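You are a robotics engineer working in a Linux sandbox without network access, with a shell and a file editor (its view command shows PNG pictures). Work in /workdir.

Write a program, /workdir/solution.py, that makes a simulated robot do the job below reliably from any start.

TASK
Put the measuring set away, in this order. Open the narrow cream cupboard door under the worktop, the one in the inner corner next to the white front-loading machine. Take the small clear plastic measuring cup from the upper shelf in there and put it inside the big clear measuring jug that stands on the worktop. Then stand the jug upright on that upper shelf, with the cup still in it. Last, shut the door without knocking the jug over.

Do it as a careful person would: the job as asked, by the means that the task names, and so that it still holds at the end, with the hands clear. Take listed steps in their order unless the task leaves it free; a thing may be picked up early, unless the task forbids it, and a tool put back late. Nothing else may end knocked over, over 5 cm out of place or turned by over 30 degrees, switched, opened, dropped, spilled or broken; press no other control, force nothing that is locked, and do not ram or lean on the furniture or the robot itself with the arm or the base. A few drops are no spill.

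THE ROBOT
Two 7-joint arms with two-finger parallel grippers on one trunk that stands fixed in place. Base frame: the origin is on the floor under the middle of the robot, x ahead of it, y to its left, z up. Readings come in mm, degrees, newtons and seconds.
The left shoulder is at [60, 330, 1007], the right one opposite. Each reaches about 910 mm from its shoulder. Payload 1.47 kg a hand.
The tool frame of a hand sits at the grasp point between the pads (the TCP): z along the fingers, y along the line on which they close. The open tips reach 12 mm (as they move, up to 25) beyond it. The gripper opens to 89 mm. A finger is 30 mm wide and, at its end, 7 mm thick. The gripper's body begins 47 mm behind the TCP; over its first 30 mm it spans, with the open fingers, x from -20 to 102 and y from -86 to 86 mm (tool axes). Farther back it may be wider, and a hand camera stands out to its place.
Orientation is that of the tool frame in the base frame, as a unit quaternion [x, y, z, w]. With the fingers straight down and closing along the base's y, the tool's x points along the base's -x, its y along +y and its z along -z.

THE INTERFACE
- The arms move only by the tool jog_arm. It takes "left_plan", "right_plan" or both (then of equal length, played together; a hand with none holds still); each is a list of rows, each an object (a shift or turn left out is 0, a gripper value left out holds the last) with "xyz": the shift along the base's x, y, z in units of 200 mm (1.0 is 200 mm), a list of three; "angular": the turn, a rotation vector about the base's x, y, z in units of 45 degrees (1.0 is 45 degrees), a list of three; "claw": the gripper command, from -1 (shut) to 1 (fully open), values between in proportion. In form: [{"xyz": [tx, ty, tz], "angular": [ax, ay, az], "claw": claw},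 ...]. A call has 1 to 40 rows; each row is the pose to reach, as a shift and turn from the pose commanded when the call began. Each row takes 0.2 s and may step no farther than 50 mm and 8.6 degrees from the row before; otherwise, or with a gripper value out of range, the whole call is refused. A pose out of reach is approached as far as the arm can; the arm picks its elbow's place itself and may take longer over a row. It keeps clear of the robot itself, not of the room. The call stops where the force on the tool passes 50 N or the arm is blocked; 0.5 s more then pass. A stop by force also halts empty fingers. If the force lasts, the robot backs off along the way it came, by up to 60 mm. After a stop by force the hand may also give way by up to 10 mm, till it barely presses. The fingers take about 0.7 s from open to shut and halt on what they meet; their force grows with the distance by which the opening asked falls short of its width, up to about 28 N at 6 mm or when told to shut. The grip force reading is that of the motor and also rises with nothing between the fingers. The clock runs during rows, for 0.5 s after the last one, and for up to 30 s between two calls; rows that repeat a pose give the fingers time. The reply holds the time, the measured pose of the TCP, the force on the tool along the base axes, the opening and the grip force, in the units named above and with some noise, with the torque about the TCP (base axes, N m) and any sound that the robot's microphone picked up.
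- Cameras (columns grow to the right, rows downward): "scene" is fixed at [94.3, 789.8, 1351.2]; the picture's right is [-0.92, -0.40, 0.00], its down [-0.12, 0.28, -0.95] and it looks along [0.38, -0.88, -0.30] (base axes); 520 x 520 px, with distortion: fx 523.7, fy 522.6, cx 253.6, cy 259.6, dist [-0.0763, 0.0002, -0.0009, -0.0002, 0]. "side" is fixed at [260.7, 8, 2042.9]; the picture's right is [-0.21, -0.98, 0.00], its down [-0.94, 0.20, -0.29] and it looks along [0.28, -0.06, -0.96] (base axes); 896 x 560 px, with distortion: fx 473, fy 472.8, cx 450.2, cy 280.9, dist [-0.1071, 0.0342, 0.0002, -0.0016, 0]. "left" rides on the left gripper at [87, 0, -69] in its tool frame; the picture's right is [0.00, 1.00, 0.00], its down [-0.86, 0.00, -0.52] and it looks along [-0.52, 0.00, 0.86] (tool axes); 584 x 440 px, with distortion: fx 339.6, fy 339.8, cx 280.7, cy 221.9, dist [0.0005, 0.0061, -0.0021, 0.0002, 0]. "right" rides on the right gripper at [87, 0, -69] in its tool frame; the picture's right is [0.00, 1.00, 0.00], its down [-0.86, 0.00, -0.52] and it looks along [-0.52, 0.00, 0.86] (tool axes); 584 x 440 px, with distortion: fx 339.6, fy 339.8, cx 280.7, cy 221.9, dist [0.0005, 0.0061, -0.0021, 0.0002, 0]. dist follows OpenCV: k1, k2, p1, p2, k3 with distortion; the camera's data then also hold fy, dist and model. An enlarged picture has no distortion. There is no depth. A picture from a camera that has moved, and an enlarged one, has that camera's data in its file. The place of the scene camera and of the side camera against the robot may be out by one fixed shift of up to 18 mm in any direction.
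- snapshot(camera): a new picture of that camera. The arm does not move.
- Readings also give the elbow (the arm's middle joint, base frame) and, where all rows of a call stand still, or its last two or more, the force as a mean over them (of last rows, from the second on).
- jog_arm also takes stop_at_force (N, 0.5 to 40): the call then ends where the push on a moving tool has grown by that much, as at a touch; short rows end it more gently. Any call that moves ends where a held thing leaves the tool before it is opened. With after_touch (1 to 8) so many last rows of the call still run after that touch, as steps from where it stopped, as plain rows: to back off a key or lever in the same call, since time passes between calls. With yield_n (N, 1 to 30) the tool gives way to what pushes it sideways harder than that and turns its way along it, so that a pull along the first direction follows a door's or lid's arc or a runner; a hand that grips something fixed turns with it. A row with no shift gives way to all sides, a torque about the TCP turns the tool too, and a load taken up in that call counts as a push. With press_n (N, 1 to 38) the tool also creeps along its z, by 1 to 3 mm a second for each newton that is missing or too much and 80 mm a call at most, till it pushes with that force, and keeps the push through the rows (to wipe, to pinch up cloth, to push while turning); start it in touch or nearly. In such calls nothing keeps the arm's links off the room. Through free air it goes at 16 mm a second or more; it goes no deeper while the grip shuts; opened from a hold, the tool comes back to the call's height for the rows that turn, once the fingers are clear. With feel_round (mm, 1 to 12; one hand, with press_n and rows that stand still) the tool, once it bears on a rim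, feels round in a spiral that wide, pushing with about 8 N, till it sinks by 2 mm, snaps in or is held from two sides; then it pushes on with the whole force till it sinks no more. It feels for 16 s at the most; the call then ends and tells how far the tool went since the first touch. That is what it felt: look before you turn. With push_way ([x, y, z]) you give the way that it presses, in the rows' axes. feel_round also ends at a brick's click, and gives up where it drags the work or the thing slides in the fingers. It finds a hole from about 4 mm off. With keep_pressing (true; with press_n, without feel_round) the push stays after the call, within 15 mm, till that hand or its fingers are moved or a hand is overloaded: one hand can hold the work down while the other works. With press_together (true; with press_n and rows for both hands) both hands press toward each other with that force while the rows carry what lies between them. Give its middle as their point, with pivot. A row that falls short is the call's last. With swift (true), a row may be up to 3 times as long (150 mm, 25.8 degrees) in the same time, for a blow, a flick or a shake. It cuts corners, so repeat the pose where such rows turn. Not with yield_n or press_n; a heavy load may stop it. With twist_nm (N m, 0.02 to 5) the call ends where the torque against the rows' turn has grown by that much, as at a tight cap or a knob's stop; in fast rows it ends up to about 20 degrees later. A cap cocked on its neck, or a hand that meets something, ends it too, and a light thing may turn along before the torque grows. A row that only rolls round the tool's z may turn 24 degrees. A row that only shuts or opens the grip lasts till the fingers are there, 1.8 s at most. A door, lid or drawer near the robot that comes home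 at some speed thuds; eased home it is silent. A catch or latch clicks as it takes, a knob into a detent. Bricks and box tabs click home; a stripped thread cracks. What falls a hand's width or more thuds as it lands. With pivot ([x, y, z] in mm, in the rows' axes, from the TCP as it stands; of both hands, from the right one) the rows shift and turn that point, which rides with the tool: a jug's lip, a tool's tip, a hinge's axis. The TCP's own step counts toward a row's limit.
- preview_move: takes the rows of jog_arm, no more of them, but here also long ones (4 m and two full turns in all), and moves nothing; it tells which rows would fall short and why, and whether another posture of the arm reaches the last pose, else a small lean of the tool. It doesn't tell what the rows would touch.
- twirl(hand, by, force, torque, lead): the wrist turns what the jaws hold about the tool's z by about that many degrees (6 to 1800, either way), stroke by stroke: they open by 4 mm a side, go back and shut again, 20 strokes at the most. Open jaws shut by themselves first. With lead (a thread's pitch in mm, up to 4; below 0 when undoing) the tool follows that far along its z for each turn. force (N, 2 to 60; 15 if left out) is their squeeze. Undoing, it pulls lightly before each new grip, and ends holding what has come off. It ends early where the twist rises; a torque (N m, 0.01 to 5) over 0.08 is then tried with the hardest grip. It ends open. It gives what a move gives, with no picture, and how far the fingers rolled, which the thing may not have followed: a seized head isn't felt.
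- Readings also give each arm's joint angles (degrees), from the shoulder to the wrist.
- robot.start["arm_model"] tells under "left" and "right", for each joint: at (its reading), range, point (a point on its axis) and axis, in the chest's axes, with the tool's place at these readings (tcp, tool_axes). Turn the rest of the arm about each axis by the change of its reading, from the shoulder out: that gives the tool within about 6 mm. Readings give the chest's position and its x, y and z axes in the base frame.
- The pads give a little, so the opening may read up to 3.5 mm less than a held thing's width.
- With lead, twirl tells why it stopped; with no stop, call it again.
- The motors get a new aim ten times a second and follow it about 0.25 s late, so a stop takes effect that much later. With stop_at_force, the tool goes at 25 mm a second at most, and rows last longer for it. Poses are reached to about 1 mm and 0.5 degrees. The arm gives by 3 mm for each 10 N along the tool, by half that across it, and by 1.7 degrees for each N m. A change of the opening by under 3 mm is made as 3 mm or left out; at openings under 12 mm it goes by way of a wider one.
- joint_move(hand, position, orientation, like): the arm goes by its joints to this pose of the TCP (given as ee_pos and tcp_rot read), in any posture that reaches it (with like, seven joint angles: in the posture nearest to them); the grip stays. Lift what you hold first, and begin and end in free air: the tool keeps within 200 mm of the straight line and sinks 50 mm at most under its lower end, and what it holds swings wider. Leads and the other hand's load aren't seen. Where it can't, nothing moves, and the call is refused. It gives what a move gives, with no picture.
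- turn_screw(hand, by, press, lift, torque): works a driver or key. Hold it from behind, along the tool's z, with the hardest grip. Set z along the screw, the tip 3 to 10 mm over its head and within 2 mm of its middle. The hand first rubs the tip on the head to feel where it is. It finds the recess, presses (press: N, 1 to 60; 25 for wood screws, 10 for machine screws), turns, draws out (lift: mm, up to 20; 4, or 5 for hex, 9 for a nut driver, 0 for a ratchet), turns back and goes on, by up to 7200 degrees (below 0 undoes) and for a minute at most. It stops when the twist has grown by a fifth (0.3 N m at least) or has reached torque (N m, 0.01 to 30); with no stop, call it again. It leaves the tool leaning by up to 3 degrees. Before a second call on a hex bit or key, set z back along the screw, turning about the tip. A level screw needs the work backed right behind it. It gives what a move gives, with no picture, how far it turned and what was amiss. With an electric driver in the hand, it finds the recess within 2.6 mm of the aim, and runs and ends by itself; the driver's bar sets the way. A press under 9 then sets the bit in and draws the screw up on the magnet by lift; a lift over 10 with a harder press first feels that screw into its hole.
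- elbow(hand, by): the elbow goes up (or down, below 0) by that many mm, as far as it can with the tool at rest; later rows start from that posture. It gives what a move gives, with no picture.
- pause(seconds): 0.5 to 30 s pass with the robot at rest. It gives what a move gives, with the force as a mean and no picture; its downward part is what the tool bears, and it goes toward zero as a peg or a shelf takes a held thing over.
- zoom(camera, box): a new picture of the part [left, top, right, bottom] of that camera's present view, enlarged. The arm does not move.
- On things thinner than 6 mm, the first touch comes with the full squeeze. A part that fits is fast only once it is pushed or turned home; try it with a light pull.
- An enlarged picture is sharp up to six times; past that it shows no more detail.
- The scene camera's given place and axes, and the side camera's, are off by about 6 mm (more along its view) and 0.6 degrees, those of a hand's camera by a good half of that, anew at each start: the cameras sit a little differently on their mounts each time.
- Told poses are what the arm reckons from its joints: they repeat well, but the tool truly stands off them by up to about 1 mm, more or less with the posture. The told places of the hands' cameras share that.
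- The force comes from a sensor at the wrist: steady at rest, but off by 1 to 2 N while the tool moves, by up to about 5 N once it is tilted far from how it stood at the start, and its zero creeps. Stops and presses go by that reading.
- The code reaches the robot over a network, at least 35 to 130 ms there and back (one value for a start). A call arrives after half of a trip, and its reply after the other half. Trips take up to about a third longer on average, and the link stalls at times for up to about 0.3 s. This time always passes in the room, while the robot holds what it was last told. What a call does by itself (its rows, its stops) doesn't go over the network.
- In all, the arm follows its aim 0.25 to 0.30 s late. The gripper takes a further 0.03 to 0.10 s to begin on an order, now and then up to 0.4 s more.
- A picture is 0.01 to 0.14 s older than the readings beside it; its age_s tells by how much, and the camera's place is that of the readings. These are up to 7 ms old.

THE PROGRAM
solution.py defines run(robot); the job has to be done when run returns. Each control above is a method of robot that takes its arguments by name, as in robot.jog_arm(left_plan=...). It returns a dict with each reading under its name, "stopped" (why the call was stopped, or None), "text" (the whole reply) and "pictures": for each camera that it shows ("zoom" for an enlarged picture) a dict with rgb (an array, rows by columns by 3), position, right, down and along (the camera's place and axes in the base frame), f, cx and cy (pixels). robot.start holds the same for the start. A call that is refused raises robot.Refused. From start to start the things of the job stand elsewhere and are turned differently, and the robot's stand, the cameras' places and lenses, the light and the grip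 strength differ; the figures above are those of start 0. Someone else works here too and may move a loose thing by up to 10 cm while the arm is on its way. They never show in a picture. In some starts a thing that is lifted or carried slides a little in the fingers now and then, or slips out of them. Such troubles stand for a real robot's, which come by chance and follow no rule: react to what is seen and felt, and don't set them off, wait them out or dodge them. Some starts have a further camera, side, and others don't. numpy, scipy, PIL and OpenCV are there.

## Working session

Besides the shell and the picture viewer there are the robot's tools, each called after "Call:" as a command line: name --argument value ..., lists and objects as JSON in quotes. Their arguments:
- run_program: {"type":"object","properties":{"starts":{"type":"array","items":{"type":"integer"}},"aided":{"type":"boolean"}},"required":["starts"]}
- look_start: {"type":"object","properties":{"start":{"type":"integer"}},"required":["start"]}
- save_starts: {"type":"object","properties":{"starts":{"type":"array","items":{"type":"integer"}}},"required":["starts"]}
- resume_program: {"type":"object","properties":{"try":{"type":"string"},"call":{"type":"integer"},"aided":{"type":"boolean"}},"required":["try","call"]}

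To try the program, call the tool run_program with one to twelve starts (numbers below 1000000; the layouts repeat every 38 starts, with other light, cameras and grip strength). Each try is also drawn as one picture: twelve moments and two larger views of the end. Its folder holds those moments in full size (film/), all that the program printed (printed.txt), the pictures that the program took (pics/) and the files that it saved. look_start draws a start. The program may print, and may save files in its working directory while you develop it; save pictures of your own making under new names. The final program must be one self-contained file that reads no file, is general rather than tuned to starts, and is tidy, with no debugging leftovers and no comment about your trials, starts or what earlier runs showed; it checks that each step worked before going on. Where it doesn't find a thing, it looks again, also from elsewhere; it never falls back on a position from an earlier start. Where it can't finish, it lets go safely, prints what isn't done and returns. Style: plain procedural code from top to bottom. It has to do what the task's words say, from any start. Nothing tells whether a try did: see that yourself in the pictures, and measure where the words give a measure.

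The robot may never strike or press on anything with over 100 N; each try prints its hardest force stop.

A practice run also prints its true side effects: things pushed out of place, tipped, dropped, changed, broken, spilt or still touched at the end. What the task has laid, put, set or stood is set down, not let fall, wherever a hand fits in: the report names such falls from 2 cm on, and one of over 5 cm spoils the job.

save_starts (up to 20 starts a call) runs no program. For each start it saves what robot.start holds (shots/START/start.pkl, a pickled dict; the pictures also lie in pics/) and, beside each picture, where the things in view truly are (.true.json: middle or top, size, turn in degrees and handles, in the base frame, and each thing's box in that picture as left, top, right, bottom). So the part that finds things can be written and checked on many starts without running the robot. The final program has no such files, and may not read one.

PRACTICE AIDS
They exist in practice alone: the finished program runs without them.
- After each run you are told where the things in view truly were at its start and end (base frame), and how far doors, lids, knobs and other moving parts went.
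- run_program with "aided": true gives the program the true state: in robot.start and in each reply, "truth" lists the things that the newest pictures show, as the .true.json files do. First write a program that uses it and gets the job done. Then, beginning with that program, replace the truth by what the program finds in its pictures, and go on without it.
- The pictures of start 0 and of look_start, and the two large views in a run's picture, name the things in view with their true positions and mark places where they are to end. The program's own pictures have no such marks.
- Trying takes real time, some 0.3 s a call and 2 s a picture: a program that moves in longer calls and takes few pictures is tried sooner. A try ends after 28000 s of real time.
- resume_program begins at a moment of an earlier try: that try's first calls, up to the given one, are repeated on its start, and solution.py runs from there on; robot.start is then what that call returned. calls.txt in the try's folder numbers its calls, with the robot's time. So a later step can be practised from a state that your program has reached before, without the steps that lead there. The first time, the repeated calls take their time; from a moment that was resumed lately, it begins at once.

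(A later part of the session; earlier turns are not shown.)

View /workdir/dev/m1.png

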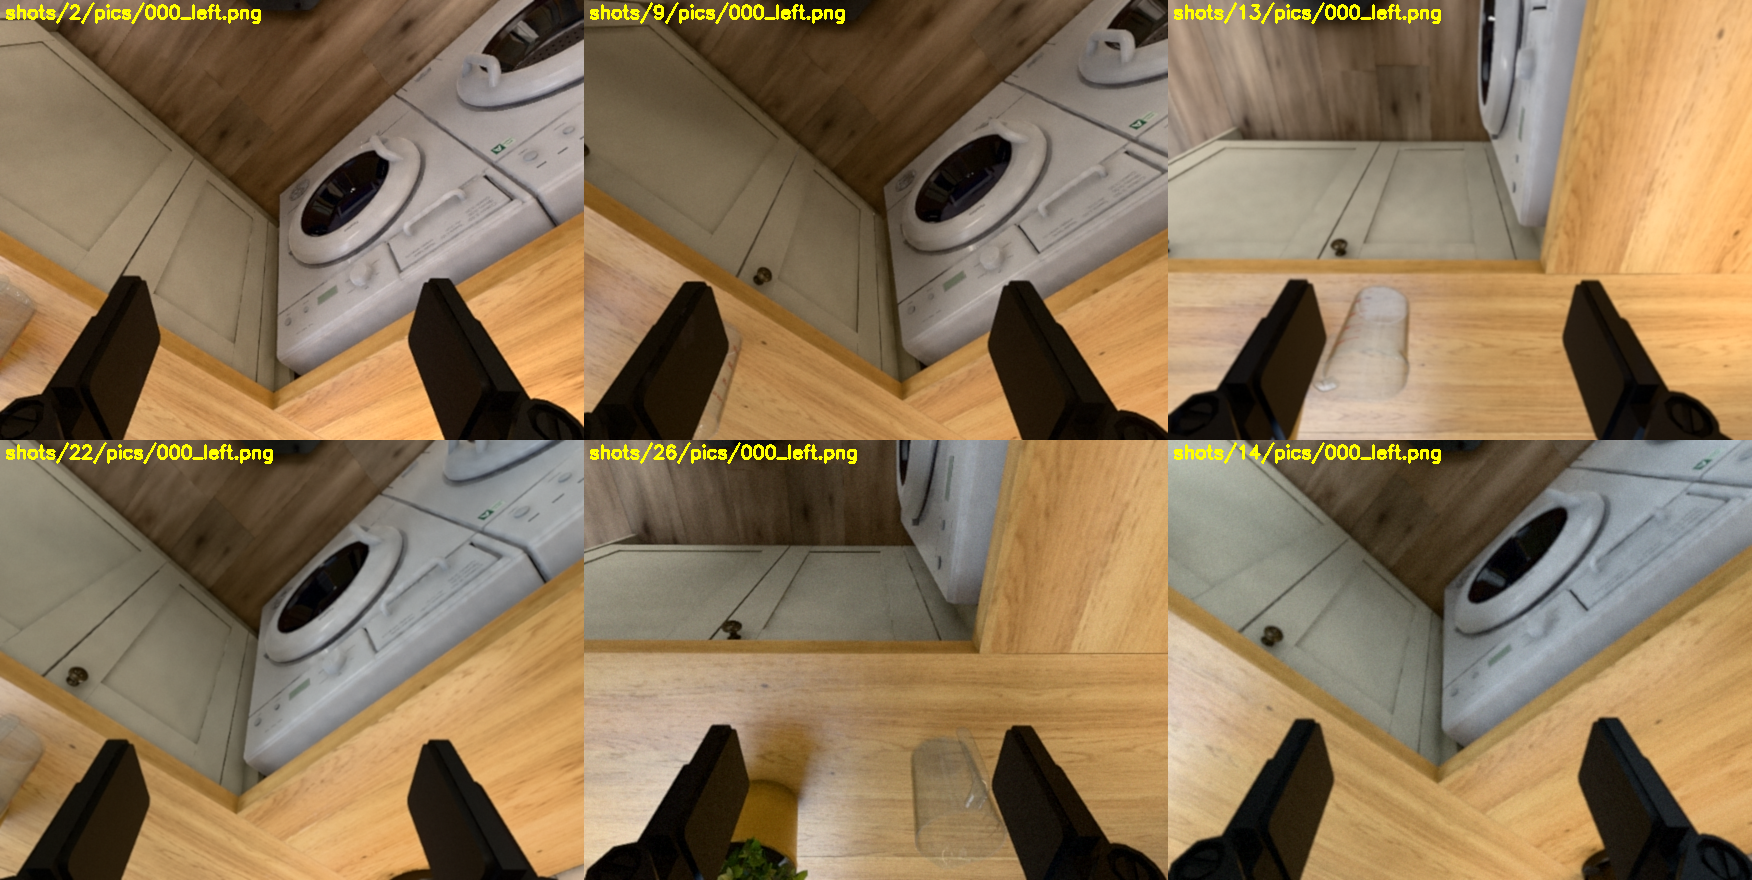

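View /workdir/dev/m2.png

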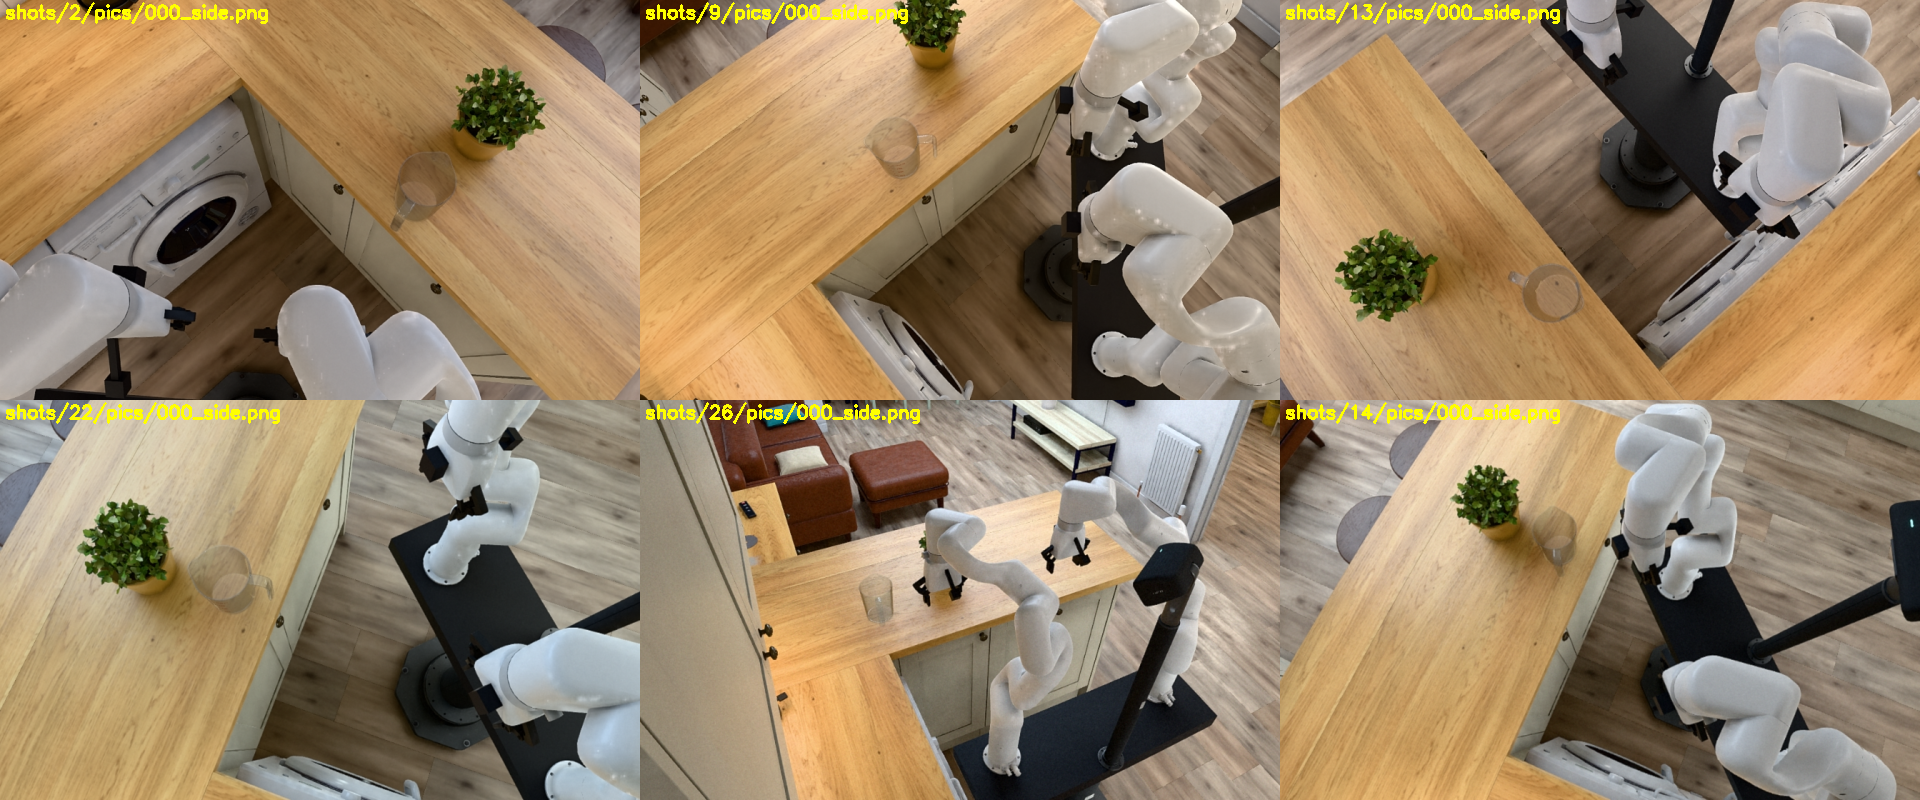

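```bash
cd /workdir && cat > dev/base.py <<'E'
import numpy as np, cv2, time
from scipy.spatial.transform import Rotation as Rot

def unit(v):
    v=np.asarray(v,float); return v/np.linalg.norm(v)
def frame(z,xhint):
    z=unit(z); x=np.asarray(xhint,float); x=unit(x-z*(x@z)); return np.column_stack([x,np.cross(z,x),z])
def pose(r,h):
    return np.array(r[h+'_ee_pos']),Rot.from_quat(r[h+'_tcp_rot']).as_matrix()
def brief(r,h):
    return f"t={r['clock']} stop={r['stopped']} p={r[h+'_ee_pos']} F={r[h+'_force']} gap={r[h+'_finger_gap']} q={r[h+'_joint angles']}"
def rows_to(p0,R0,p1,R1,step=40,ang=7,claw=None):
    rv=Rot.from_matrix(R1@R0.T).as_rotvec(degrees=True)
    n=max(1,int(np.ceil(max(np.linalg.norm(p1-p0)/step,np.linalg.norm(rv)/ang))))
    out=[]
    for i in range(1,n+1):
        row={'xyz':[float(v) for v in (p1-p0)*i/n/200],'angular':[float(v) for v in rv*i/n/45]}
        if claw is not None: row['claw']=claw
        out.append(row)
    return out
E
cat dev/base.py - > solution.py <<'E'
import os,sys
def run(robot):
    print(os.getcwd(), os.listdir('.'), os.path.exists('/workdir/dev'), os.cpu_count())
    print([a for a in dir(robot) if not a.startswith('_')])
    t=time.process_time(); a=np.random.rand(7,6)
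    for i in range(20000): np.linalg.solve(a.T@a,a[0])
    print('cpu',time.process_time()-t)
    r=robot.start
    print(r.get('truth'))
    # left hand horizontal, pointing to -y, camera up; right camera looks at it
    R=frame([1,0,0],[0,0,1])
    pv=robot.preview_move(left_plan=[{'xyz':[0,0,-4],'angular':[0,1,0]}])
    print(pv)
    r=robot.joint_move(hand='left',position=[560,200,1300],orientation=list(Rot.from_matrix(R).as_quat()))
    print(r['text']); print(r.keys())
    r=robot.jog_arm(left_plan=[{'claw':1}])
    print(r['text']); print(r.keys(), list(r['pictures']))
    r=robot.snapshot(camera='side'); print(r['text']); print(r.keys())
    r=robot.snapshot(camera='scene')
    r=robot.zoom(camera='side',box=[410,140,520,230]); print({k:(v if k!='rgb' else v.shape) for k,v in r['pictures']['zoom'].items()})
    r=robot.zoom(camera='scene',box=[90,205,180,295]); print({k:(v if k!='rgb' else v.shape) for k,v in r['pictures']['zoom'].items()})
    r=robot.zoom(camera='scene',box=[230,285,320,375])
    r=robot.zoom(camera='right',box=[0,0,584,440]); print({k:(v if k!='rgb' else v.shape) for k,v in r['pictures']['zoom'].items()})
E
```

```text
(no output)
```

Call:
run_program --starts '[0]' --aided true

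```text
start 0: the program ran to its end; ended at 7 s after 9 calls; force stops 0; side effects: none; picture: runs/003_start0/film.png
truly, at the start (base frame, mm): corner cupboard door middle [604.0, -120.0, 530.0], turned to 0.0 degrees (shut 0.0, open 72.0); measuring jug middle [779.0, -139.0, 1008.0], turned 95.0 degrees; potted thyme middle [558.0, -431.0, 1046.0], turned -135.0 degrees
truly, at the end (base frame, mm): corner cupboard door middle [604.0, -120.0, 530.0], turned to 0.0 degrees (shut 0.0, open 72.0); measuring jug middle [779.0, -139.0, 1008.0], turned 95.0 degrees; potted thyme middle [558.0, -431.0, 1046.0], turned -135.0 degrees
truly, parts that move: corner cupboard door turns from 0 (shut) to 72 (open) degrees: 0 at the start, 0 to 0 on the way, 0 at the end
['stopped', 'text', 'clock', 'left_ee_pos', 'left_tcp_rot', 'left_force', 'left_moment', 'left_finger_gap', 'left_finger_force', 'left_joint angles', 'left_elbow', 'right_ee_pos', 'right_tcp_rot', 'right_force', 'right_moment', 'right_finger_gap', 'right_finger_force', 'right_joint angles', 'right_elbow', 'chest position', 'chest axes', 'truth', 'pictures'])
clock: 6.5
left_ee_pos: [559.3, 200.0, 1300.2]
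left_tcp_rot: [0.707, 0.001, 0.707, -0.001]
left_force: [0.2, 1.1, -0.7]
left_mean force: [0.3, 1.19, -0.68]
left_moment: [-0.01, -0.03, -0.17]
left_finger_gap: 88.8
left_finger_force: 0.0
left_joint angles: [28.2, -28.4, -10.3, 124.9, -113.4, 20.9, 109.6]
left_elbow: [-18.1, 382.9, 1289.0]
right_ee_pos: [304.4, -245.6, 1271.8]
right_tcp_rot: [0.0, 1.0, 0.0, 0.001]
right_force: [0.1, 0.2, 0.1]
right_mean force: [0.07, 0.17, -0.01]
right_moment: [-0.04, 0.01, 0.01]
right_finger_gap: 88.8
right_finger_force: 0.1
right_joint angles: [69.9, -32.6, -24.5, 88.6, -15.2, 120.7, -139.1]
right_elbow: [39.9, -448.1, 1278.8]
left joints allow a turn about the tool's z of: [360.0, -70.0]
chest position: [0.0, 0.0, 1007.0]
chest axes: [[1.0, 0.0, 0.0], [0.0, 1.0, 0.0], [0.0, 0.0, 1.0]]
dict_keys(['stopped', 'text', 'clock', 'left_ee_pos', 'left_tcp_rot', 'left_force', 'left_mean force', 'left_moment', 'left_finger_gap', 'left_finger_force', 'left_joint angles', 'left_elbow', 'right_ee_pos', 'right_tcp_rot', 'right_force', 'right_mean force', 'right_moment', 'right_finger_gap', 'right_finger_force', 'right_joint angles', 'right_elbow', "left joints allow a turn about the tool's z of", 'chest position', 'chest axes', 'truth', 'pictures']) []
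taken
dict_keys(['stopped', 'text', 'taken', 'truth', 'pictures'])
{'position': array([ 260.7,    8. , 2042.9]), 'right': array([-0.2108, -0.9775,  0.    ]), 'down': array([-0.9364,  0.2019, -0.2869]), 'along': array([ 0.2805, -0.0605, -0.9579]), 'f': 2903.7, 'cx': 355.3, 'cy': 876.1, 'age_s': 0.046, 'rgb': (563, 896, 3)}
{'position': array([  94.3,  789.8, 1351.2]), 'right': array([-0.9186, -0.3953,  0.    ]), 'down': array([-0.1203,  0.2795, -0.9526]), 'along': array([ 0.3765, -0.875 , -0.3043]), 'f': 2985.4, 'cx': 940.2, 'cy': 315.0, 'age_s': 0.016, 'rgb': (520, 520, 3)}
{'position': array([ 218.8, -245.6, 1342.4]), 'right': array([-9.0e-04,  1.0e+00, -1.4e-03]), 'down': array([0.8549, 0.0016, 0.5189]), 'along': array([ 5.189e-01, -7.000e-04, -8.549e-01]), 'f': 340.8, 'cx': 280.9, 'cy': 222.4, 'age_s': 0.031, 'rgb': (443, 584, 3)}
```

```bash
cd /workdir; ls -R runs/003_start0; head -c 2500 runs/003_start0/printed.txt; cat runs/003_start0/calls.txt
```

```text
runs/003_start0:
calls.txt
film
film.png
pics
printed.txt
solution.py

runs/003_start0/film:
00_0s.png
01_0s.png
02_6s.png
03_6s.png
04_6s.png
05_6s.png
06_7s.png
07_7s.png
08_7s.png
09_7s.png
10_7s.png
11_7s.png

runs/003_start0/pics:
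000_left.json
000_left.png
000_right.json
000_right.png
000_scene.json
000_scene.png
000_side.json
000_side.png
005_side.json
005_side.png
006_scene.json
006_scene.png
007_zoom.json
007_zoom.png
008_zoom.json
008_zoom.png
009_zoom.json
009_zoom.png
010_zoom.json
010_zoom.png
/workdir/runs/003_start0 ['.link', 'solution.py', 'printed.txt', 'pics'] True 2
['Refused', 'start']
cpu 0.09330946099999998
[{'name': 'corner cupboard door', 'centre': [604.0, -120.0, 530.0], 'handles': [[478.0, -202.0, 852.0]], 'moves': 'turns', 'axis': [0.0, 0.0, -1.0], 'pivot': [729.0, 15.0, 170.0], 'now': 0.0, 'shut_open': [0.0, 72.0]}, {'name': 'measuring jug', 'centre': [779.0, -139.0, 1008.0], 'size': [173.0, 120.0, 145.0], 'yaw': 95.0, 'tilt': 0, 'foot_top_z': [936.0, 1081.0], 'handles': [[772.0, -59.0, 1016.0]]}, {'name': 'potted thyme', 'centre': [558.0, -431.0, 1046.0], 'size': [193.0, 198.0, 220.0], 'yaw': -135.0, 'tilt': 0, 'foot_top_z': [936.0, 1156.0]}]
{'stopped': None, 'text': 'every row is in reach', 'every row is in reach': '', 'truth': [{'name': 'corner cupboard door', 'centre': [604.0, -120.0, 530.0], 'handles': [[478.0, -202.0, 852.0]], 'moves': 'turns', 'axis': [0.0, 0.0, -1.0], 'pivot': [729.0, 15.0, 170.0], 'now': 0.0, 'shut_open': [0.0, 72.0]}, {'name': 'measuring jug', 'centre': [779.0, -139.0, 1008.0], 'size': [173.0, 120.0, 145.0], 'yaw': 95.0, 'tilt': 0, 'foot_top_z': [936.0, 1081.0], 'handles': [[772.0, -59.0, 1016.0]]}, {'name': 'potted thyme', 'centre': [558.0, -431.0, 1046.0], 'size': [193.0, 198.0, 220.0], 'yaw': -135.0, 'tilt': 0, 'foot_top_z': [936.0, 1156.0]}], 'pictures': {}}
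clock: 5.7
left_ee_pos: [560.4, 199.9, 1300.0]
left_tcp_rot: [0.707, 0.001, 0.707, 0.0]
left_force: [0.5, 0.9, -0.8]
left_moment: [-0.01, -0.03, -0.15]
left_finger_gap: 88.8
left_finger_force: 0.1
left_joint angles: [28.3, -28.3, -10.4, 124.7, -113.5, 20.9, 109.7]
left_elbow: [-18.1, 382.0, 1290.0]
right_ee_pos: [304.4, -245.5, 1271.8]
right_tcp_rot: [0.0, 1.0, 0.0, 0.001]
right_force: [0.1, 0.1, 0.1]
right_moment: [-0.02, 0.01, 0.0]
right_finger_gap: 88.8
right_finger_force: 0.0
right_joint angles: [69.9, -32.6, -24.5, 88.6, -15.2, 120.6, -139.1]
right_elbow: [39.9, -448.1, 1278.8]
chest position: [0.0, 0.0, 1007.0]
chest axes: [[1.0, 0.0, 0.0], [0.0, 1.0, 0.0], [0.0, 0.0, 1.0]]
dict_keys(['stopped', 'text', 'clock', 'left_ee_pos', 'left_tcp_rot', 'left_force', 'left_moment', 'left_finger_gap', 'left_finger_force', 'left_joint angles', 'left_elbow', 'right_ee_pos', 'right_tcp_rot', 'right_force', 'right_moment', 'right_finger_gap', 'right_finger_force', 'right_joint angles', 'right_elbow', 'chest position', 'chest axes', 'truth', 'pictures'])
clock: 6.5
left_ee_pos: [559.3, 200.0, 1300.2]
left_tcp_rot: [0.707, 0.001, 0.707, -0.001]
left_force: 1 0.2 s preview_move
2 5.7 s joint_move
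3 6.5 s jog_arm
4 6.6 s snapshot
5 6.7 s snapshot
6 6.8 s zoom
7 6.9 s zoom
8 7.0 s zoom
9 7.0 s zoom
```

View /workdir/runs/003_start0/film.png

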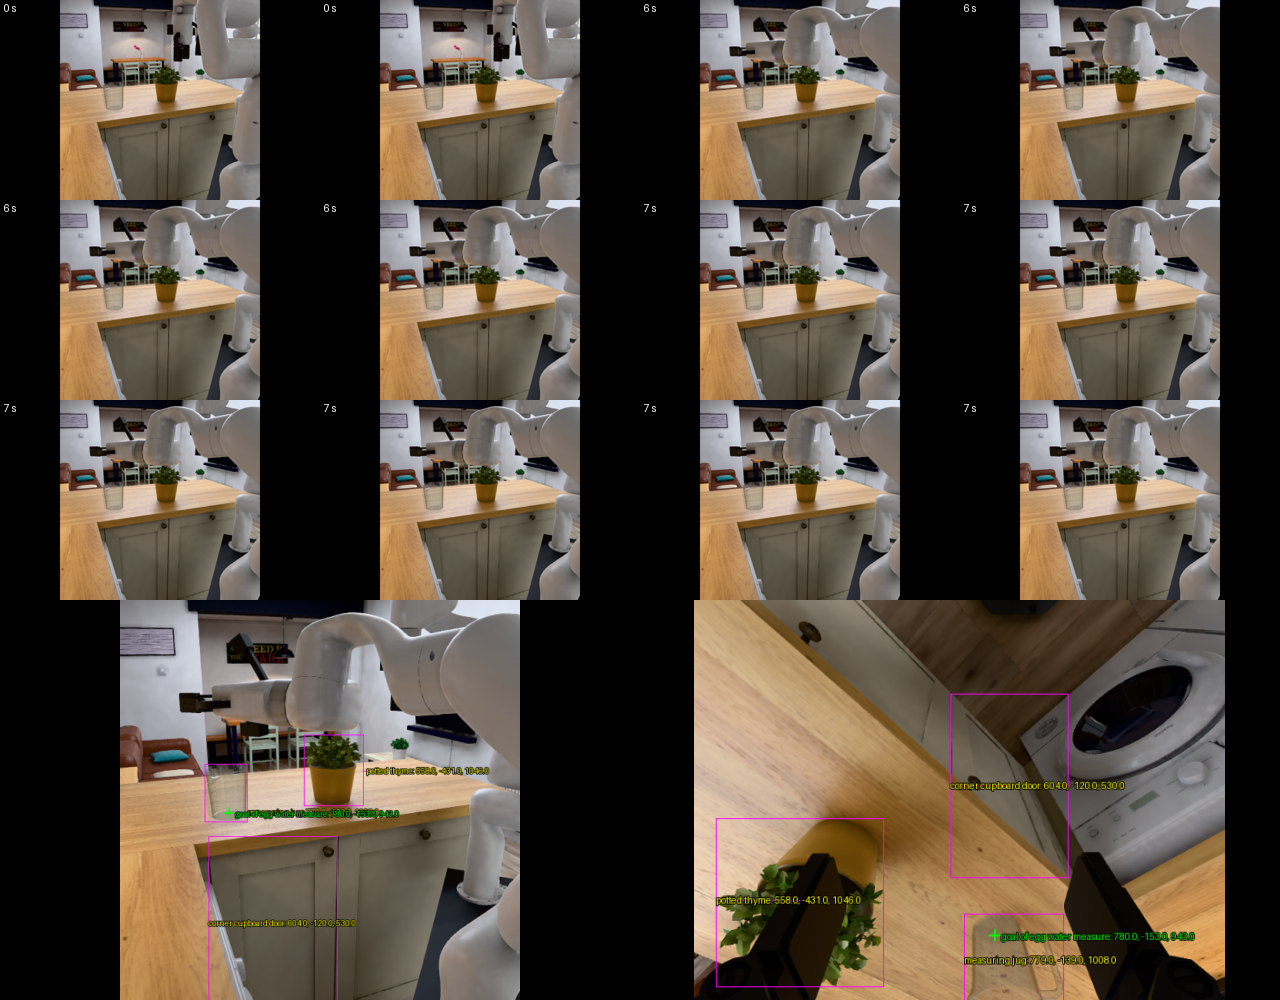

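```bash
cd /workdir && python3 - <<'E'
import cv2,numpy as np
d='runs/003_start0/pics/'
a=cv2.imread(d+'007_zoom.png')[:520,150:750];b=cv2.imread(d+'008_zoom.png');c=cv2.imread(d+'009_zoom.png')
cv2.imwrite('dev/m1.png',np.hstack([a,b,c]))
E
```

```text
(no output)
```

View /workdir/dev/m1.png

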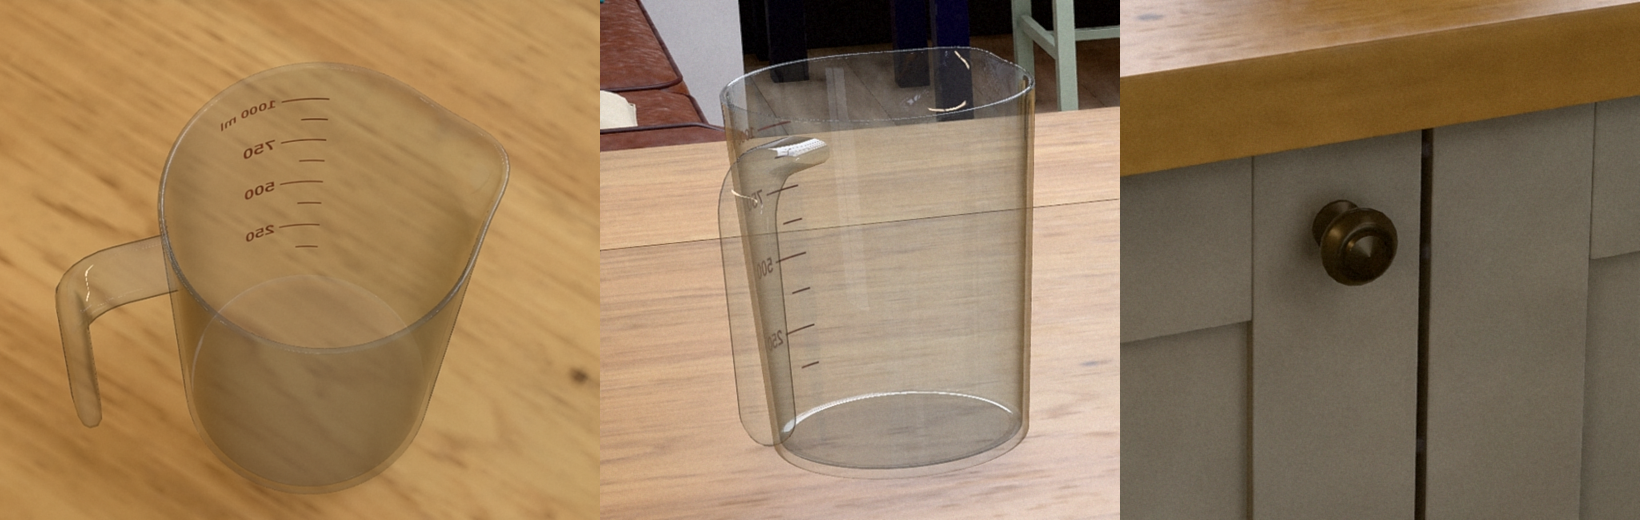

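```bash
cd /workdir && cat > dev/vis.py <<'E'
import pickle, json, glob, numpy as np, cv2
def loadpic(path):
    c=json.load(open(path[:-4]+'.json'))
    for k in ('position','right','down','along'): c[k]=np.array(c[k],float)
    c['rgb']=cv2.imread(path)[:,:,::-1].copy()
    return c
def truth(s):
    T={}
    for f in glob.glob(f'/workdir/shots/{s%38}/pics/*.true.json'):
        for t in json.load(open(f))['things']: T[t['name']]=t
    return T
def rz(a):
    a=np.radians(a);return np.array([[np.cos(a),-np.sin(a),0],[np.sin(a),np.cos(a),0],[0,0,1]])
def kframe(s):
    D=truth(s)['corner cupboard door'];p=np.array(D['pivot']);h=np.array(D['handles'][0])
    a=round((np.degrees(np.arctan2(*(h-p)[1::-1]))+94.15)/5)*5
    return np.array([p[0],p[1],0]),rz(a)
def project(c,P):
    d=np.asarray(P,float)-c['position']; z=d@c['along']; x=d@c['right']/z; y=d@c['down']/z
    if 'dist' in c:
        k1,k2,p1,p2,k3=c['dist']; r=np.minimum(x*x+y*y,2.5); g=1+r*(k1+r*(k2+r*k3))
        x,y=x*g+2*p1*x*y+p2*(r+2*x*x),y*g+p1*(r+2*y*y)+2*p2*x*y
    uv=np.stack([c['f']*x+c['cx'],c.get('fy',c['f'])*y+c['cy']],-1)
    uv[z<1]=-1e4
    return uv
def rays(c,uv):
    uv=np.asarray(uv,float).reshape(-1,2)
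    K=np.array([[c['f'],0,c['cx']],[0,c.get('fy',c['f']),c['cy']],[0,0,1]])
    n=cv2.undistortPoints(uv[:,None],K,np.array(c.get('dist',[0,0,0,0,0]),float))[:,0]
    d=n[:,:1]*c['right']+n[:,1:]*c['down']+c['along']
    return d/np.linalg.norm(d,axis=1)[:,None]
def tok(c,O,R):
    c=dict(c); c['position']=R.T@(c['position']-O)
    for k in ('right','down','along'): c[k]=R.T@c[k]
    return c
def hit(c,uv,axis,val):
    d=rays(c,uv); return c['position']+d*((val-c['position'][axis])/d[:,axis])[:,None]
def ortho(c,axis,val,ha,hr,va,vr,res=1.0,grid=50):
    hs=np.arange(hr[0],hr[1],res*np.sign(hr[1]-hr[0])); vs=np.arange(vr[0],vr[1],res*np.sign(vr[1]-vr[0]))
    P=np.zeros((len(vs),len(hs),3)); P[...,axis]=val; P[...,ha]=hs[None]; P[...,va]=vs[:,None]
    uv=project(c,P).astype(np.float32)
    im=cv2.remap(np.ascontiguousarray(c['rgb'][:,:,::-1]),uv[...,0],uv[...,1],cv2.INTER_LINEAR)
    if grid:
        o=im.copy()
        for g in range(-2000,2000,grid):
            if min(hr)<=g<=max(hr):
                x=int(round(abs(g-hr[0])/res)); cv2.line(o,(x,0),(x,len(vs)),(255,255,0),1)
            if min(vr)<=g<=max(vr):
                y=int(round(abs(g-vr[0])/res)); cv2.line(o,(0,y),(len(hs),y),(255,255,0),1)
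        im=cv2.addWeighted(im,0.78,o,0.22,0)
        for g in range(-2000,2000,grid*2):
            if min(hr)<=g<=max(hr): cv2.putText(im,str(g),(int(abs(g-hr[0])/res)+1,12),0,0.4,(0,0,255),1)
            if min(vr)<=g<=max(vr): cv2.putText(im,str(g),(0,int(abs(g-vr[0])/res)-1),0,0.4,(0,0,255),1)
    return im
def triang(obs):
    A=np.zeros((3,3));b=np.zeros(3)
    for c,uv in obs:
        d=rays(c,uv)[0];M=np.eye(3)-np.outer(d,d);A+=M;b+=M@c['position']
    return np.linalg.solve(A,b)
E
cd dev && python3 - <<'E'
from vis import *
ims=[]
acc=[]
for s in range(40):
    O,R=kframe(s)
    c=tok(loadpic(f'../shots/{s}/pics/000_side.png'),O,R)
    acc.append(ortho(c,2,936,1,(800,-1300),0,(1000,-1100),res=2.5,grid=0))
med=np.nanmedian(np.where(np.array(acc).sum(-1,keepdims=True)>0,np.array(acc,np.float16),np.nan)[::2],axis=0)
med=np.nan_to_num(med).astype(np.uint8)
f=lambda p:(int((800-p[1])/2.5),int((1000-p[0])/2.5))
for s in range(38):
    O,R=kframe(s);T=truth(s)
    j=T['measuring jug'];c=R.T@(np.array(j['centre'])-O);h=R.T@(np.array(j['handles'][0])-O)
    cv2.circle(med,f(c),5,(255,0,0),1);cv2.line(med,f(c),f(h),(255,0,0),1);cv2.putText(med,str(s),f(c),0,0.35,(0,0,0))
    b=R.T@(-O);cv2.circle(med,f(b),4,(0,0,255),-1)
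    for y,col in((330,(0,255,0)),(-330,(255,0,255))): cv2.circle(med,f(R.T@(np.array([60,y,0])-O)),4,col,-1)
    print(s,b[:2].round(),c[:2].round(),end=' | ')
for g in range(-1200,1100,200):
    cv2.putText(med,str(g),(f([0,g])[0],12),0,0.4,(0,0,255));cv2.putText(med,str(g),(0,f([g,0])[1]),0,0.4,(0,0,255))
ims=[]
for s in (13,26,0,9):
    O,R=kframe(s)
    c=tok(loadpic(f'../shots/{s}/pics/000_left.png'),O,R)
    ims.append(ortho(c,2,936,1,(150,-60),0,(60,-150),res=0.5,grid=10))
cv2.imwrite('m1.png',np.hstack([med,np.vstack([np.hstack(ims[:2]),np.hstack(ims[2:])])]))
E
```

```text
0 [-505. -526.] [144. -74.] | 1 [-555. -476.] [ 206. -315.] | 2 [-705. -626.] [  51. -496.] | 3 [-555. -476.] [ 310. -273.] | 4 [-505. -526.] [ 117. -240.] | 5 [-505. -526.] [ 252. -118.] | 6 [-605. -525.] [  49. -129.] | 7 [-555. -476.] [64.  6.] | 8 [-505. -526.] [ 116. -143.] | 9 [-505. -725.] [  71. -349.] | 10 [-505. -526.] [121.  54.] | 11 [-555. -476.] [  30. -158.] | 12 [-505. -625.] [  71. -383.] | 13 [-605. -525.] [  57. -255.] | 14 [-555. -476.] [  80. -541.] | 15 [-505. -526.] [  64. -170.] | 16 [-505. -526.] [ 59. -54.] | 17 [-505. -526.] [ 318. -208.] | 18 [-505. -526.] [ 269. -354.] | 19 [-555. -626.] [  64. -506.] | 20 [-555. -476.] [61. 21.] | 21 [-555. -626.] [ 202. -286.] | 22 [-655. -475.] [  74. -342.] | 23 [-605. -525.] [  84. -128.] | 24 [-554. -576.] [  99. -218.] | 25 [-555. -476.] [182. -49.] | 26 [-505. -525.] [165.  11.] | 27 [-505. -526.] [157. -54.] | 28 [-505. -625.] [ 140. -232.] | 29 [-505. -576.] [  88. -245.] | 30 [-554. -576.] [ 346. -258.] | 31 [-554. -576.] [ 142. -271.] | 32 [-505. -526.] [ 185. -334.] | 33 [-505. -625.] [ 210. -265.] | 34 [-555. -476.] [ 117. -127.] | 35 [-555. -476.] [148. -75.] | 36 [-555. -575.] [  78. -153.] | 37 [-505. -526.] [ 209.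 -281.] | <stdin>:8: RuntimeWarning: All-NaN slice encountered
```

View /workdir/dev/m1.png

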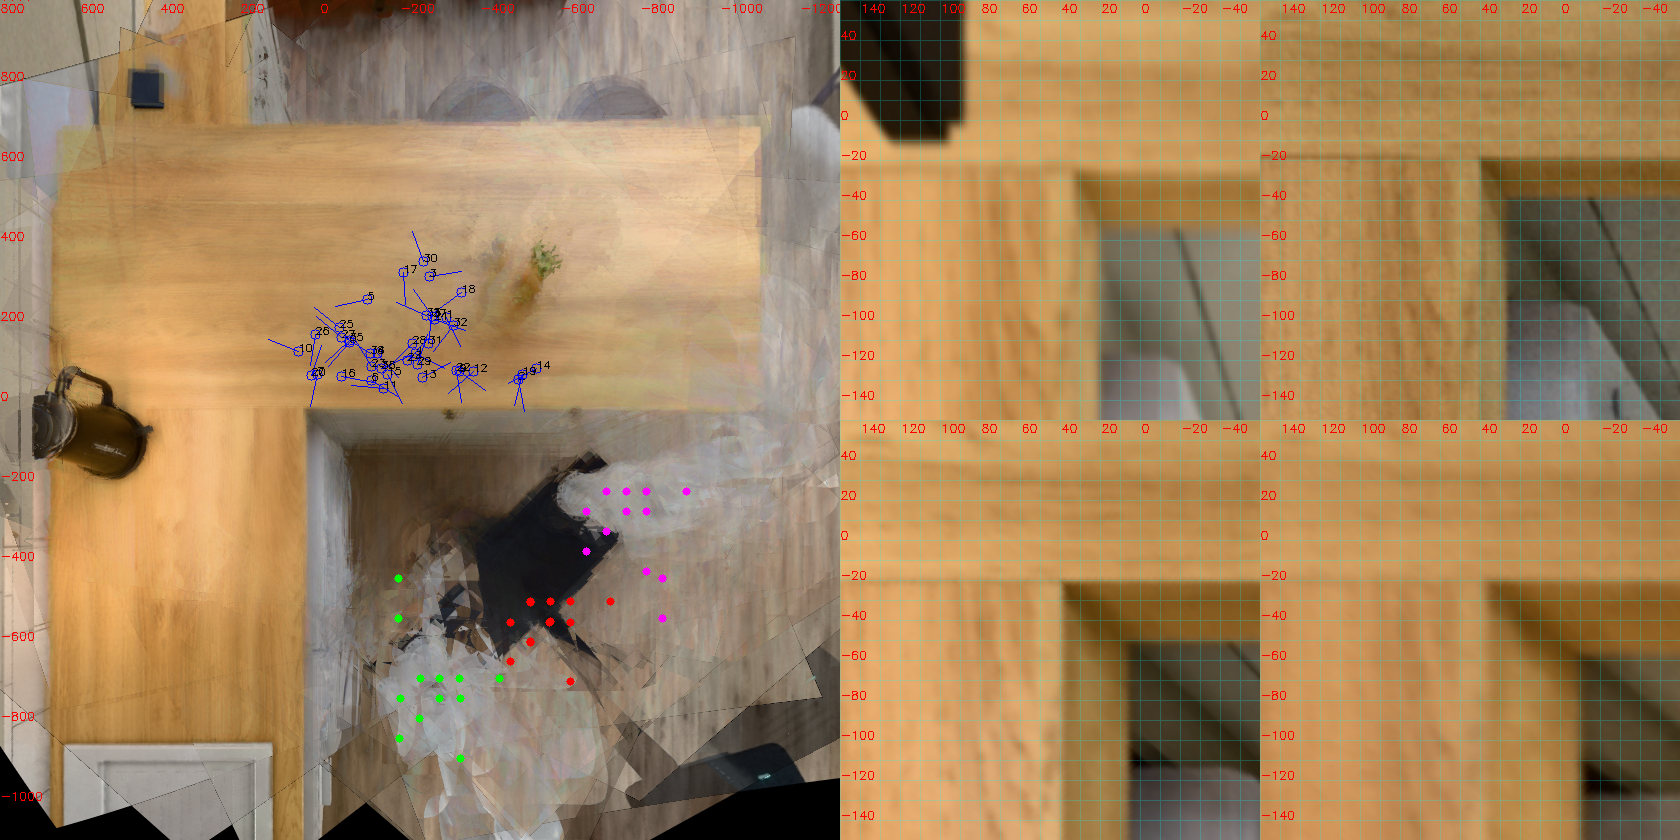

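```bash
cd /workdir/dev && cat > kin0.py <<'E'
import numpy as np
from scipy.spatial.transform import Rotation as Rot
def zero_model(start,hand):
    m=start['arm_model'][hand]
    pts=np.array(m['point'])+start['chest position']; ax=np.array(m['axis']); ax/=np.linalg.norm(ax,axis=1)[:,None]
    tcp=np.array(m['tcp'])+start['chest position']; T=np.array(m['tool_axes']).T
    for i in range(7):
        R=Rot.from_rotvec(-ax[i]*m['at'][i],degrees=True).as_matrix()
        pts[i+1:]=(pts[i+1:]-pts[i])@R.T+pts[i]; ax[i+1:]=ax[i+1:]@R.T; tcp=R@(tcp-pts[i])+pts[i]; T=R@T
    return pts,ax,tcp,T
E
python3 - <<'E'
from vis import *
from kin0 import *
np.set_printoptions(precision=3,suppress=True,linewidth=200)
for s in (0,13):
  st=pickle.load(open(f'../shots/{s}/start.pkl','rb'))
  for h in ('left','right'):
    p,a,t,T=zero_model(st,h); print(h,p.round(1).tolist(),a.round(2).tolist(),t,T.round(3).tolist())
for s in range(0,40,3):
  st=pickle.load(open(f'../shots/{s}/start.pkl','rb')); print(st['left_joint angles'],st['right_joint angles'],st['left_tcp_rot'])
E
```

```text
left [[60.0, 330.0, 1007.0], [60.0, 330.0, 1007.0], [60.0, 329.9, 1300.0], [112.5, 330.0, 1300.0], [34.9, 330.0, 1642.4], [34.9, 330.0, 1642.4], [-41.1, 330.0, 1739.5]] [[0.0, 0.0, -1.0], [-0.0, 1.0, 0.0], [0.0, -0.0, -1.0], [-0.0, 1.0, -0.0], [0.0, -0.0, -1.0], [-0.0, 1.0, -0.0], [0.0, -0.0, -1.0]] [ -41.116  330.085 1889.157] [[-1.0, 0.0, -0.0], [-0.0, -1.0, 0.0], [-0.0, 0.0, 1.0]]
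right [[60.0, -330.0, 1007.0], [60.0, -330.0, 1007.0], [60.0, -330.0, 1300.0], [112.5, -330.1, 1300.0], [35.1, -330.0, 1642.4], [35.1, -330.0, 1642.4], [-41.0, -330.0, 1739.4]] [[0.0, 0.0, 1.0], [-0.0, 1.0, 0.0], [0.0, 0.0, 1.0], [-0.0, 1.0, -0.0], [-0.0, 0.0, 1.0], [-0.0, 1.0, -0.0], [-0.0, 0.0, 1.0]] [ -40.921 -329.983 1889.203] [[-1.0, 0.0, -0.0], [-0.0, -1.0, 0.0], [-0.0, 0.0, 1.0]]
left [[60.0, 330.0, 1007.2], [60.0, 330.0, 1007.2], [60.0, 330.0, 1300.2], [112.5, 330.0, 1300.2], [35.1, 329.9, 1642.6], [35.1, 329.9, 1642.6], [-40.9, 330.0, 1739.6]] [[0.0, 0.0, -1.0], [0.0, 1.0, 0.0], [-0.0, -0.0, -1.0], [-0.0, 1.0, 0.0], [-0.0, 0.0, -1.0], [0.0, 1.0, 0.0], [-0.0, -0.0, -1.0]] [ -40.919  329.964 1889.366] [[-1.0, -0.0, 0.0], [0.0, -1.0, 0.0], [0.0, 0.0, 1.0]]
right [[60.0, -330.0, 1007.2], [60.0, -330.0, 1007.2], [60.1, -330.0, 1300.2], [112.5, -330.0, 1300.2], [35.1, -330.0, 1642.7], [35.1, -330.0, 1642.7], [-40.8, -329.9, 1739.7]] [[0.0, 0.0, 1.0], [0.0, 1.0, 0.0], [0.0, -0.0, 1.0], [0.0, 1.0, -0.0], [0.0, 0.0, 1.0], [0.0, 1.0, -0.0], [0.0, 0.0, 1.0]] [ -40.811 -329.96  1889.504] [[-1.0, -0.0, 0.0], [0.0, -1.0, 0.0], [0.0, 0.0, 1.0]]
[44.0, -2.5, 4.4, 67.2, 0.2, 115.3, -131.5] [69.9, -32.7, -24.5, 88.6, -15.2, 120.7, -139.1] [0.0, 1.0, 0.0, 0.0]
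[37.4, 5.1, 16.6, 58.1, -1.7, 116.9, -126.7] [54.9, -24.6, -10.1, 73.6, -5.6, 130.6, -137.9] [-0.002, 1.0, 0.0, 0.0]
[41.4, -3.5, 6.4, 68.1, 0.3, 115.1, -132.1] [50.6, -23.4, -7.7, 80.4, -3.7, 122.9, -138.6] [0.0, 1.0, -0.001, 0.002]
[46.3, -17.2, -3.3, 81.8, -1.1, 115.3, -137.3] [33.7, -13.3, 7.5, 78.3, 1.7, 114.9, -138.3] [0.0, 1.0, 0.0, 0.0]
[45.2, -11.6, -0.7, 76.8, -0.1, 114.9, -135.5] [46.9, -19.9, -4.3, 84.2, -1.6, 115.6, -137.9] [0.0, 1.0, 0.0, -0.001]
[40.9, -5.4, 5.7, 70.3, 0.7, 115.1, -133.1] [70.6, -29.4, -25.9, 86.8, -14.3, 119.3, -139.4] [-0.001, 1.0, -0.001, -0.001]
[38.7, -4.8, 8.2, 69.6, 0.7, 115.1, -132.9] [73.3, -32.9, -26.0, 88.2, -16.2, 121.0, -137.5] [0.0, 1.0, 0.0, 0.0]
[42.6, -6.9, 3.5, 71.9, 0.4, 114.9, -133.8] [52.3, -19.3, -9.0, 71.6, -3.8, 127.2, -138.6] [0.0, 1.0, 0.0, 0.0]
[41.9, -6.4, 4.4, 71.4, 0.5, 115.0, -133.6] [53.8, -22.0, -9.9, 71.3, -4.8, 130.4, -138.6] [0.0, 1.0, 0.0, 0.0]
[38.9, -10.9, 4.5, 76.0, 1.0, 114.8, -136.2] [74.4, -22.4, -30.3, 81.9, -12.3, 117.2, -139.6] [-0.001, 1.0, -0.001, 0.0]
[39.7, -5.0, 7.0, 69.9, 0.7, 115.0, -133.0] [58.5, -29.2, -11.2, 81.9, -6.8, 126.7, -135.3] [0.0, 1.0, 0.0, 0.001]
[38.4, -15.6, 2.7, 80.5, 0.8, 115.2, -138.6] [78.5, -21.1, -33.0, 80.4, -12.7, 116.9, -138.6] [0.0, 1.0, 0.0, -0.001]
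[39.7, -5.0, 7.0, 70.0, 0.7, 115.1, -133.1] [52.4, -20.8, -8.4, 80.2, -3.5, 120.3, -137.3] [0.0, 1.0, 0.001, 0.0]
[40.8, 4.0, 12.0, 59.4, -0.8, 116.7, -127.6] [-64.2, -30.9, 28.1, 86.6, 16.2, 120.2, 148.7] [0.0, 1.0, 0.0, -0.001]
```

```bash
cd /workdir/dev && cat > kin.py <<'E'
import numpy as np
from scipy.spatial.transform import Rotation as Rot
from kin0 import zero_model
def axis_turn(axis,deg):
    a=np.radians(deg)[...,None,None]; K=np.cross(np.eye(3),axis)
    return np.eye(3)+np.sin(a)*K+(1-np.cos(a))*(K@K)
def make_arm(start,h):
    p,a,t,T=zero_model(start,h)
    u,_,v=np.linalg.svd(T)
    return dict(name=h,points=p,axes=a,tcp=t,tool=u@v,range=np.array(start['arm_model'][h]['range']))
def move_arm(arm,O,R):
    a=dict(arm); a['points']=(arm['points']-O)@R; a['axes']=arm['axes']@R; a['tcp']=(arm['tcp']-O)@R; a['tool']=R.T@arm['tool']; return a
def links(arm,q):
    q=np.atleast_2d(q); n=len(q)
    R=np.broadcast_to(np.eye(3),(n,3,3)); t=np.zeros((n,3)); Rs=[];ts=[]
    for i in range(7):
        p=arm['points'][i]; at=R@p+t
        R=R@axis_turn(arm['axes'][i],q[:,i]); t=at-R@p
        Rs.append(R);ts.append(t)
    return np.stack(Rs,1),np.stack(ts,1)
def fk(arm,q,jac=False):
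    R,t=links(arm,q); p=R[:,6]@arm['tcp']+t[:,6]; T=R[:,6]@arm['tool']
    if not jac: return p,T
    ax=np.einsum('nijk,ik->nij',R,arm['axes']); at=np.einsum('nijk,ik->nij',R,arm['points'])+t
    return p,T,np.concatenate([np.cross(ax,p[:,None]-at)/300,ax],2).transpose(0,2,1)
def ik(arm,q,p,T,iters=40,margin=4):
    q=np.array(np.atleast_2d(q),float)
    for i in range(iters+1):
        pp,TT,J=fk(arm,q,True)
        e=np.concatenate([(p-pp)/300,Rot.from_matrix(T@TT.transpose(0,2,1)).as_rotvec()],1)
        err=np.linalg.norm(e,axis=1)
        if i==iters or err.max()<5e-4: break
        d=(J.transpose(0,2,1)@np.linalg.solve(J@J.transpose(0,2,1)+(1e-4+0.02*err**2)[:,None,None]*np.eye(6),e[...,None]))[...,0]
        d=np.degrees(d); d*=np.minimum(1,30/(np.abs(d).max(1)+1e-9))[:,None]
        q=np.clip(q+d,arm['range'][:,0]+margin,arm['range'][:,1]-margin)
    return q,err<3e-3
# link, from, to (zero pose relative to the shoulder), radius
BODY=[(0,(0,0,-110),(0,0,0),48),
(1,(0,70,0),(0,65,90),48),(1,(0,65,90),(0,0,190),46),
(2,(0,0,200),(52,0,293),46),
(3,(52,-65,293),(-10,-55,390),44),(3,(-10,-55,390),(-25,0,470),42),
(4,(-25,0,480),(-25,0,530),40),(4,(-25,20,550),(-25,55,635),38),
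(5,(-25,0,635),(-101,0,635),42),(5,(-101,0,610),(-101,0,720),40),
(6,(-101,0,740),(-101,0,790),40)]
def spheres():
    L=[];C=[];r=[]
    for l,a,b,rad in BODY:
        n=int(np.ceil(np.linalg.norm(np.subtract(a,b))/(0.7*rad)))+1
        for c in np.linspace(a,b,n): L.append(l);C.append(c);r.append(rad)
    return np.array(L),np.array(C),np.array(r,float)
def body(arm,q):
    L,C,r=spheres(); R,t=links(arm,q)
    return np.einsum('nsij,sj->nsi',R[:,L],C+arm['points'][0])+t[:,L],r,L
E
cat base.py - > ../solution.py <<'E'
import sys; sys.path.insert(0,'/workdir/dev')
import kin, pickle
def run(robot):
    r=robot.start
    arms={h:kin.make_arm(r,h) for h in ('left','right')}
    log=[]
    def jq(h,q):
        p,T=kin.fk(arms[h],np.array(q,float))
        return jp(h,p[0],T[0],q)
    def jp(h,p,T,q=None):
        kw={} if q is None else {'like':[float(v) for v in q]}
        try:
            r=robot.joint_move(hand=h,position=[float(v) for v in p],orientation=list(Rot.from_matrix(T).as_quat()),**kw); print(brief(r,h),q); return r
        except robot.Refused as e: print('refused',e)
    def shot(c,box=None):
        r=robot.pause(seconds=0.5)
        s=robot.snapshot(camera=c)['pictures'][c] if box is None else robot.zoom(camera=c,box=box)['pictures']['zoom']
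        log.append((r,s))
    def camat(c,look,up):
        # tool frame so that camera at c looks along look
        F=frame(look,up); a=np.radians(31.2)
        T=F@Rot.from_rotvec([0,a,0]).as_matrix()
        return np.array(c)-T@[87,0,-69],T
    R=frame([1,0,0],[0,0,1])
    jp('left',[620,200,1300],R)
    p,T=camat([500,-250,1320],[0,1,0],[0,0,1]); jp('right',p,T)
    shot('right'); shot('right',[160,130,400,310]); shot('side')
    r=robot.jog_arm(left_plan=[{'angular':[i/6,0,0]} for i in range(1,13)]); print(brief(r,'left'))
    shot('right',[160,130,400,310])
    r=robot.jog_arm(left_plan=[{'claw':-1}]); print(brief(r,'left'))
    shot('right',[160,130,400,310])
    r=robot.jog_arm(left_plan=[{'claw':0}]); print(brief(r,'left'))
    shot('right',[160,130,400,310])
    p,T=camat([250,-400,1300],[0,1,0],[0,0,1]); jp('right',p,T)
    jq('left',[0,0,0,90,0,60,0]); shot('right'); shot('side')
    pickle.dump(log,open('log.pkl','wb'))
E
```

```text
(no output)
```

Call:
run_program --starts '[2]' --aided true

```text
start 2: the program ran to its end; ended at 25 s after 23 calls; force stops 0; side effects: none; picture: runs/004_start2/film.png
truly, at the start (base frame, mm): corner cupboard door middle [816.0, -190.0, 530.0], turned to 0.0 degrees (shut 0.0, open 72.0); measuring jug middle [626.0, -443.0, 1008.0], turned 145.0 degrees
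truly, at the end (base frame, mm): corner cupboard door middle [816.0, -190.0, 530.0], turned to 0.0 degrees (shut 0.0, open 72.0); measuring jug middle [626.0, -443.0, 1008.0], turned 145.0 degrees; dryer water tank middle [701.0, 436.0, 774.0], turned -45.0 degrees
truly, parts that move: corner cupboard door turns from 0 (shut) to 72 (open) degrees: 0 at the start, 0 to 0 on the way, 0 at the end
t=5.6 stop=None p=[620.0, 200.1, 1299.8] F=[-0.2, -0.2, 0.3] gap=88.7 q=[28.1, -16.7, -13.4, 113.9, -119.5, 17.7, 116.7] None
refused it found no way there; nothing moved
t=12.6 stop=None p=[619.9, 200.9, 1300.6] F=[-0.2, 0.1, 0.2] gap=88.7 q=[14.6, -16.0, -2.6, 112.9, -119.9, 14.0, 30.0]
t=15.3 stop=None p=[619.4, 200.3, 1299.6] F=[-0.1, -0.2, 0.3] gap=0.0 q=[14.7, -16.0, -2.6, 113.0, -120.1, 14.1, 30.3]
t=17.8 stop=None p=[619.4, 200.2, 1299.6] F=[0.0, -0.2, 0.3] gap=43.9 q=[14.7, -16.0, -2.6, 113.0, -120.1, 14.1, 30.3]
refused it found no way there; nothing moved
t=22.3 stop=None p=[644.1, 330.5, 1201.8] F=[0.0, -0.1, 0.2] gap=43.9 q=[12.1, 0.0, -12.1, 90.0, -0.2, 60.0, 0.1] [0, 0, 0, 90, 0, 60, 0]
```

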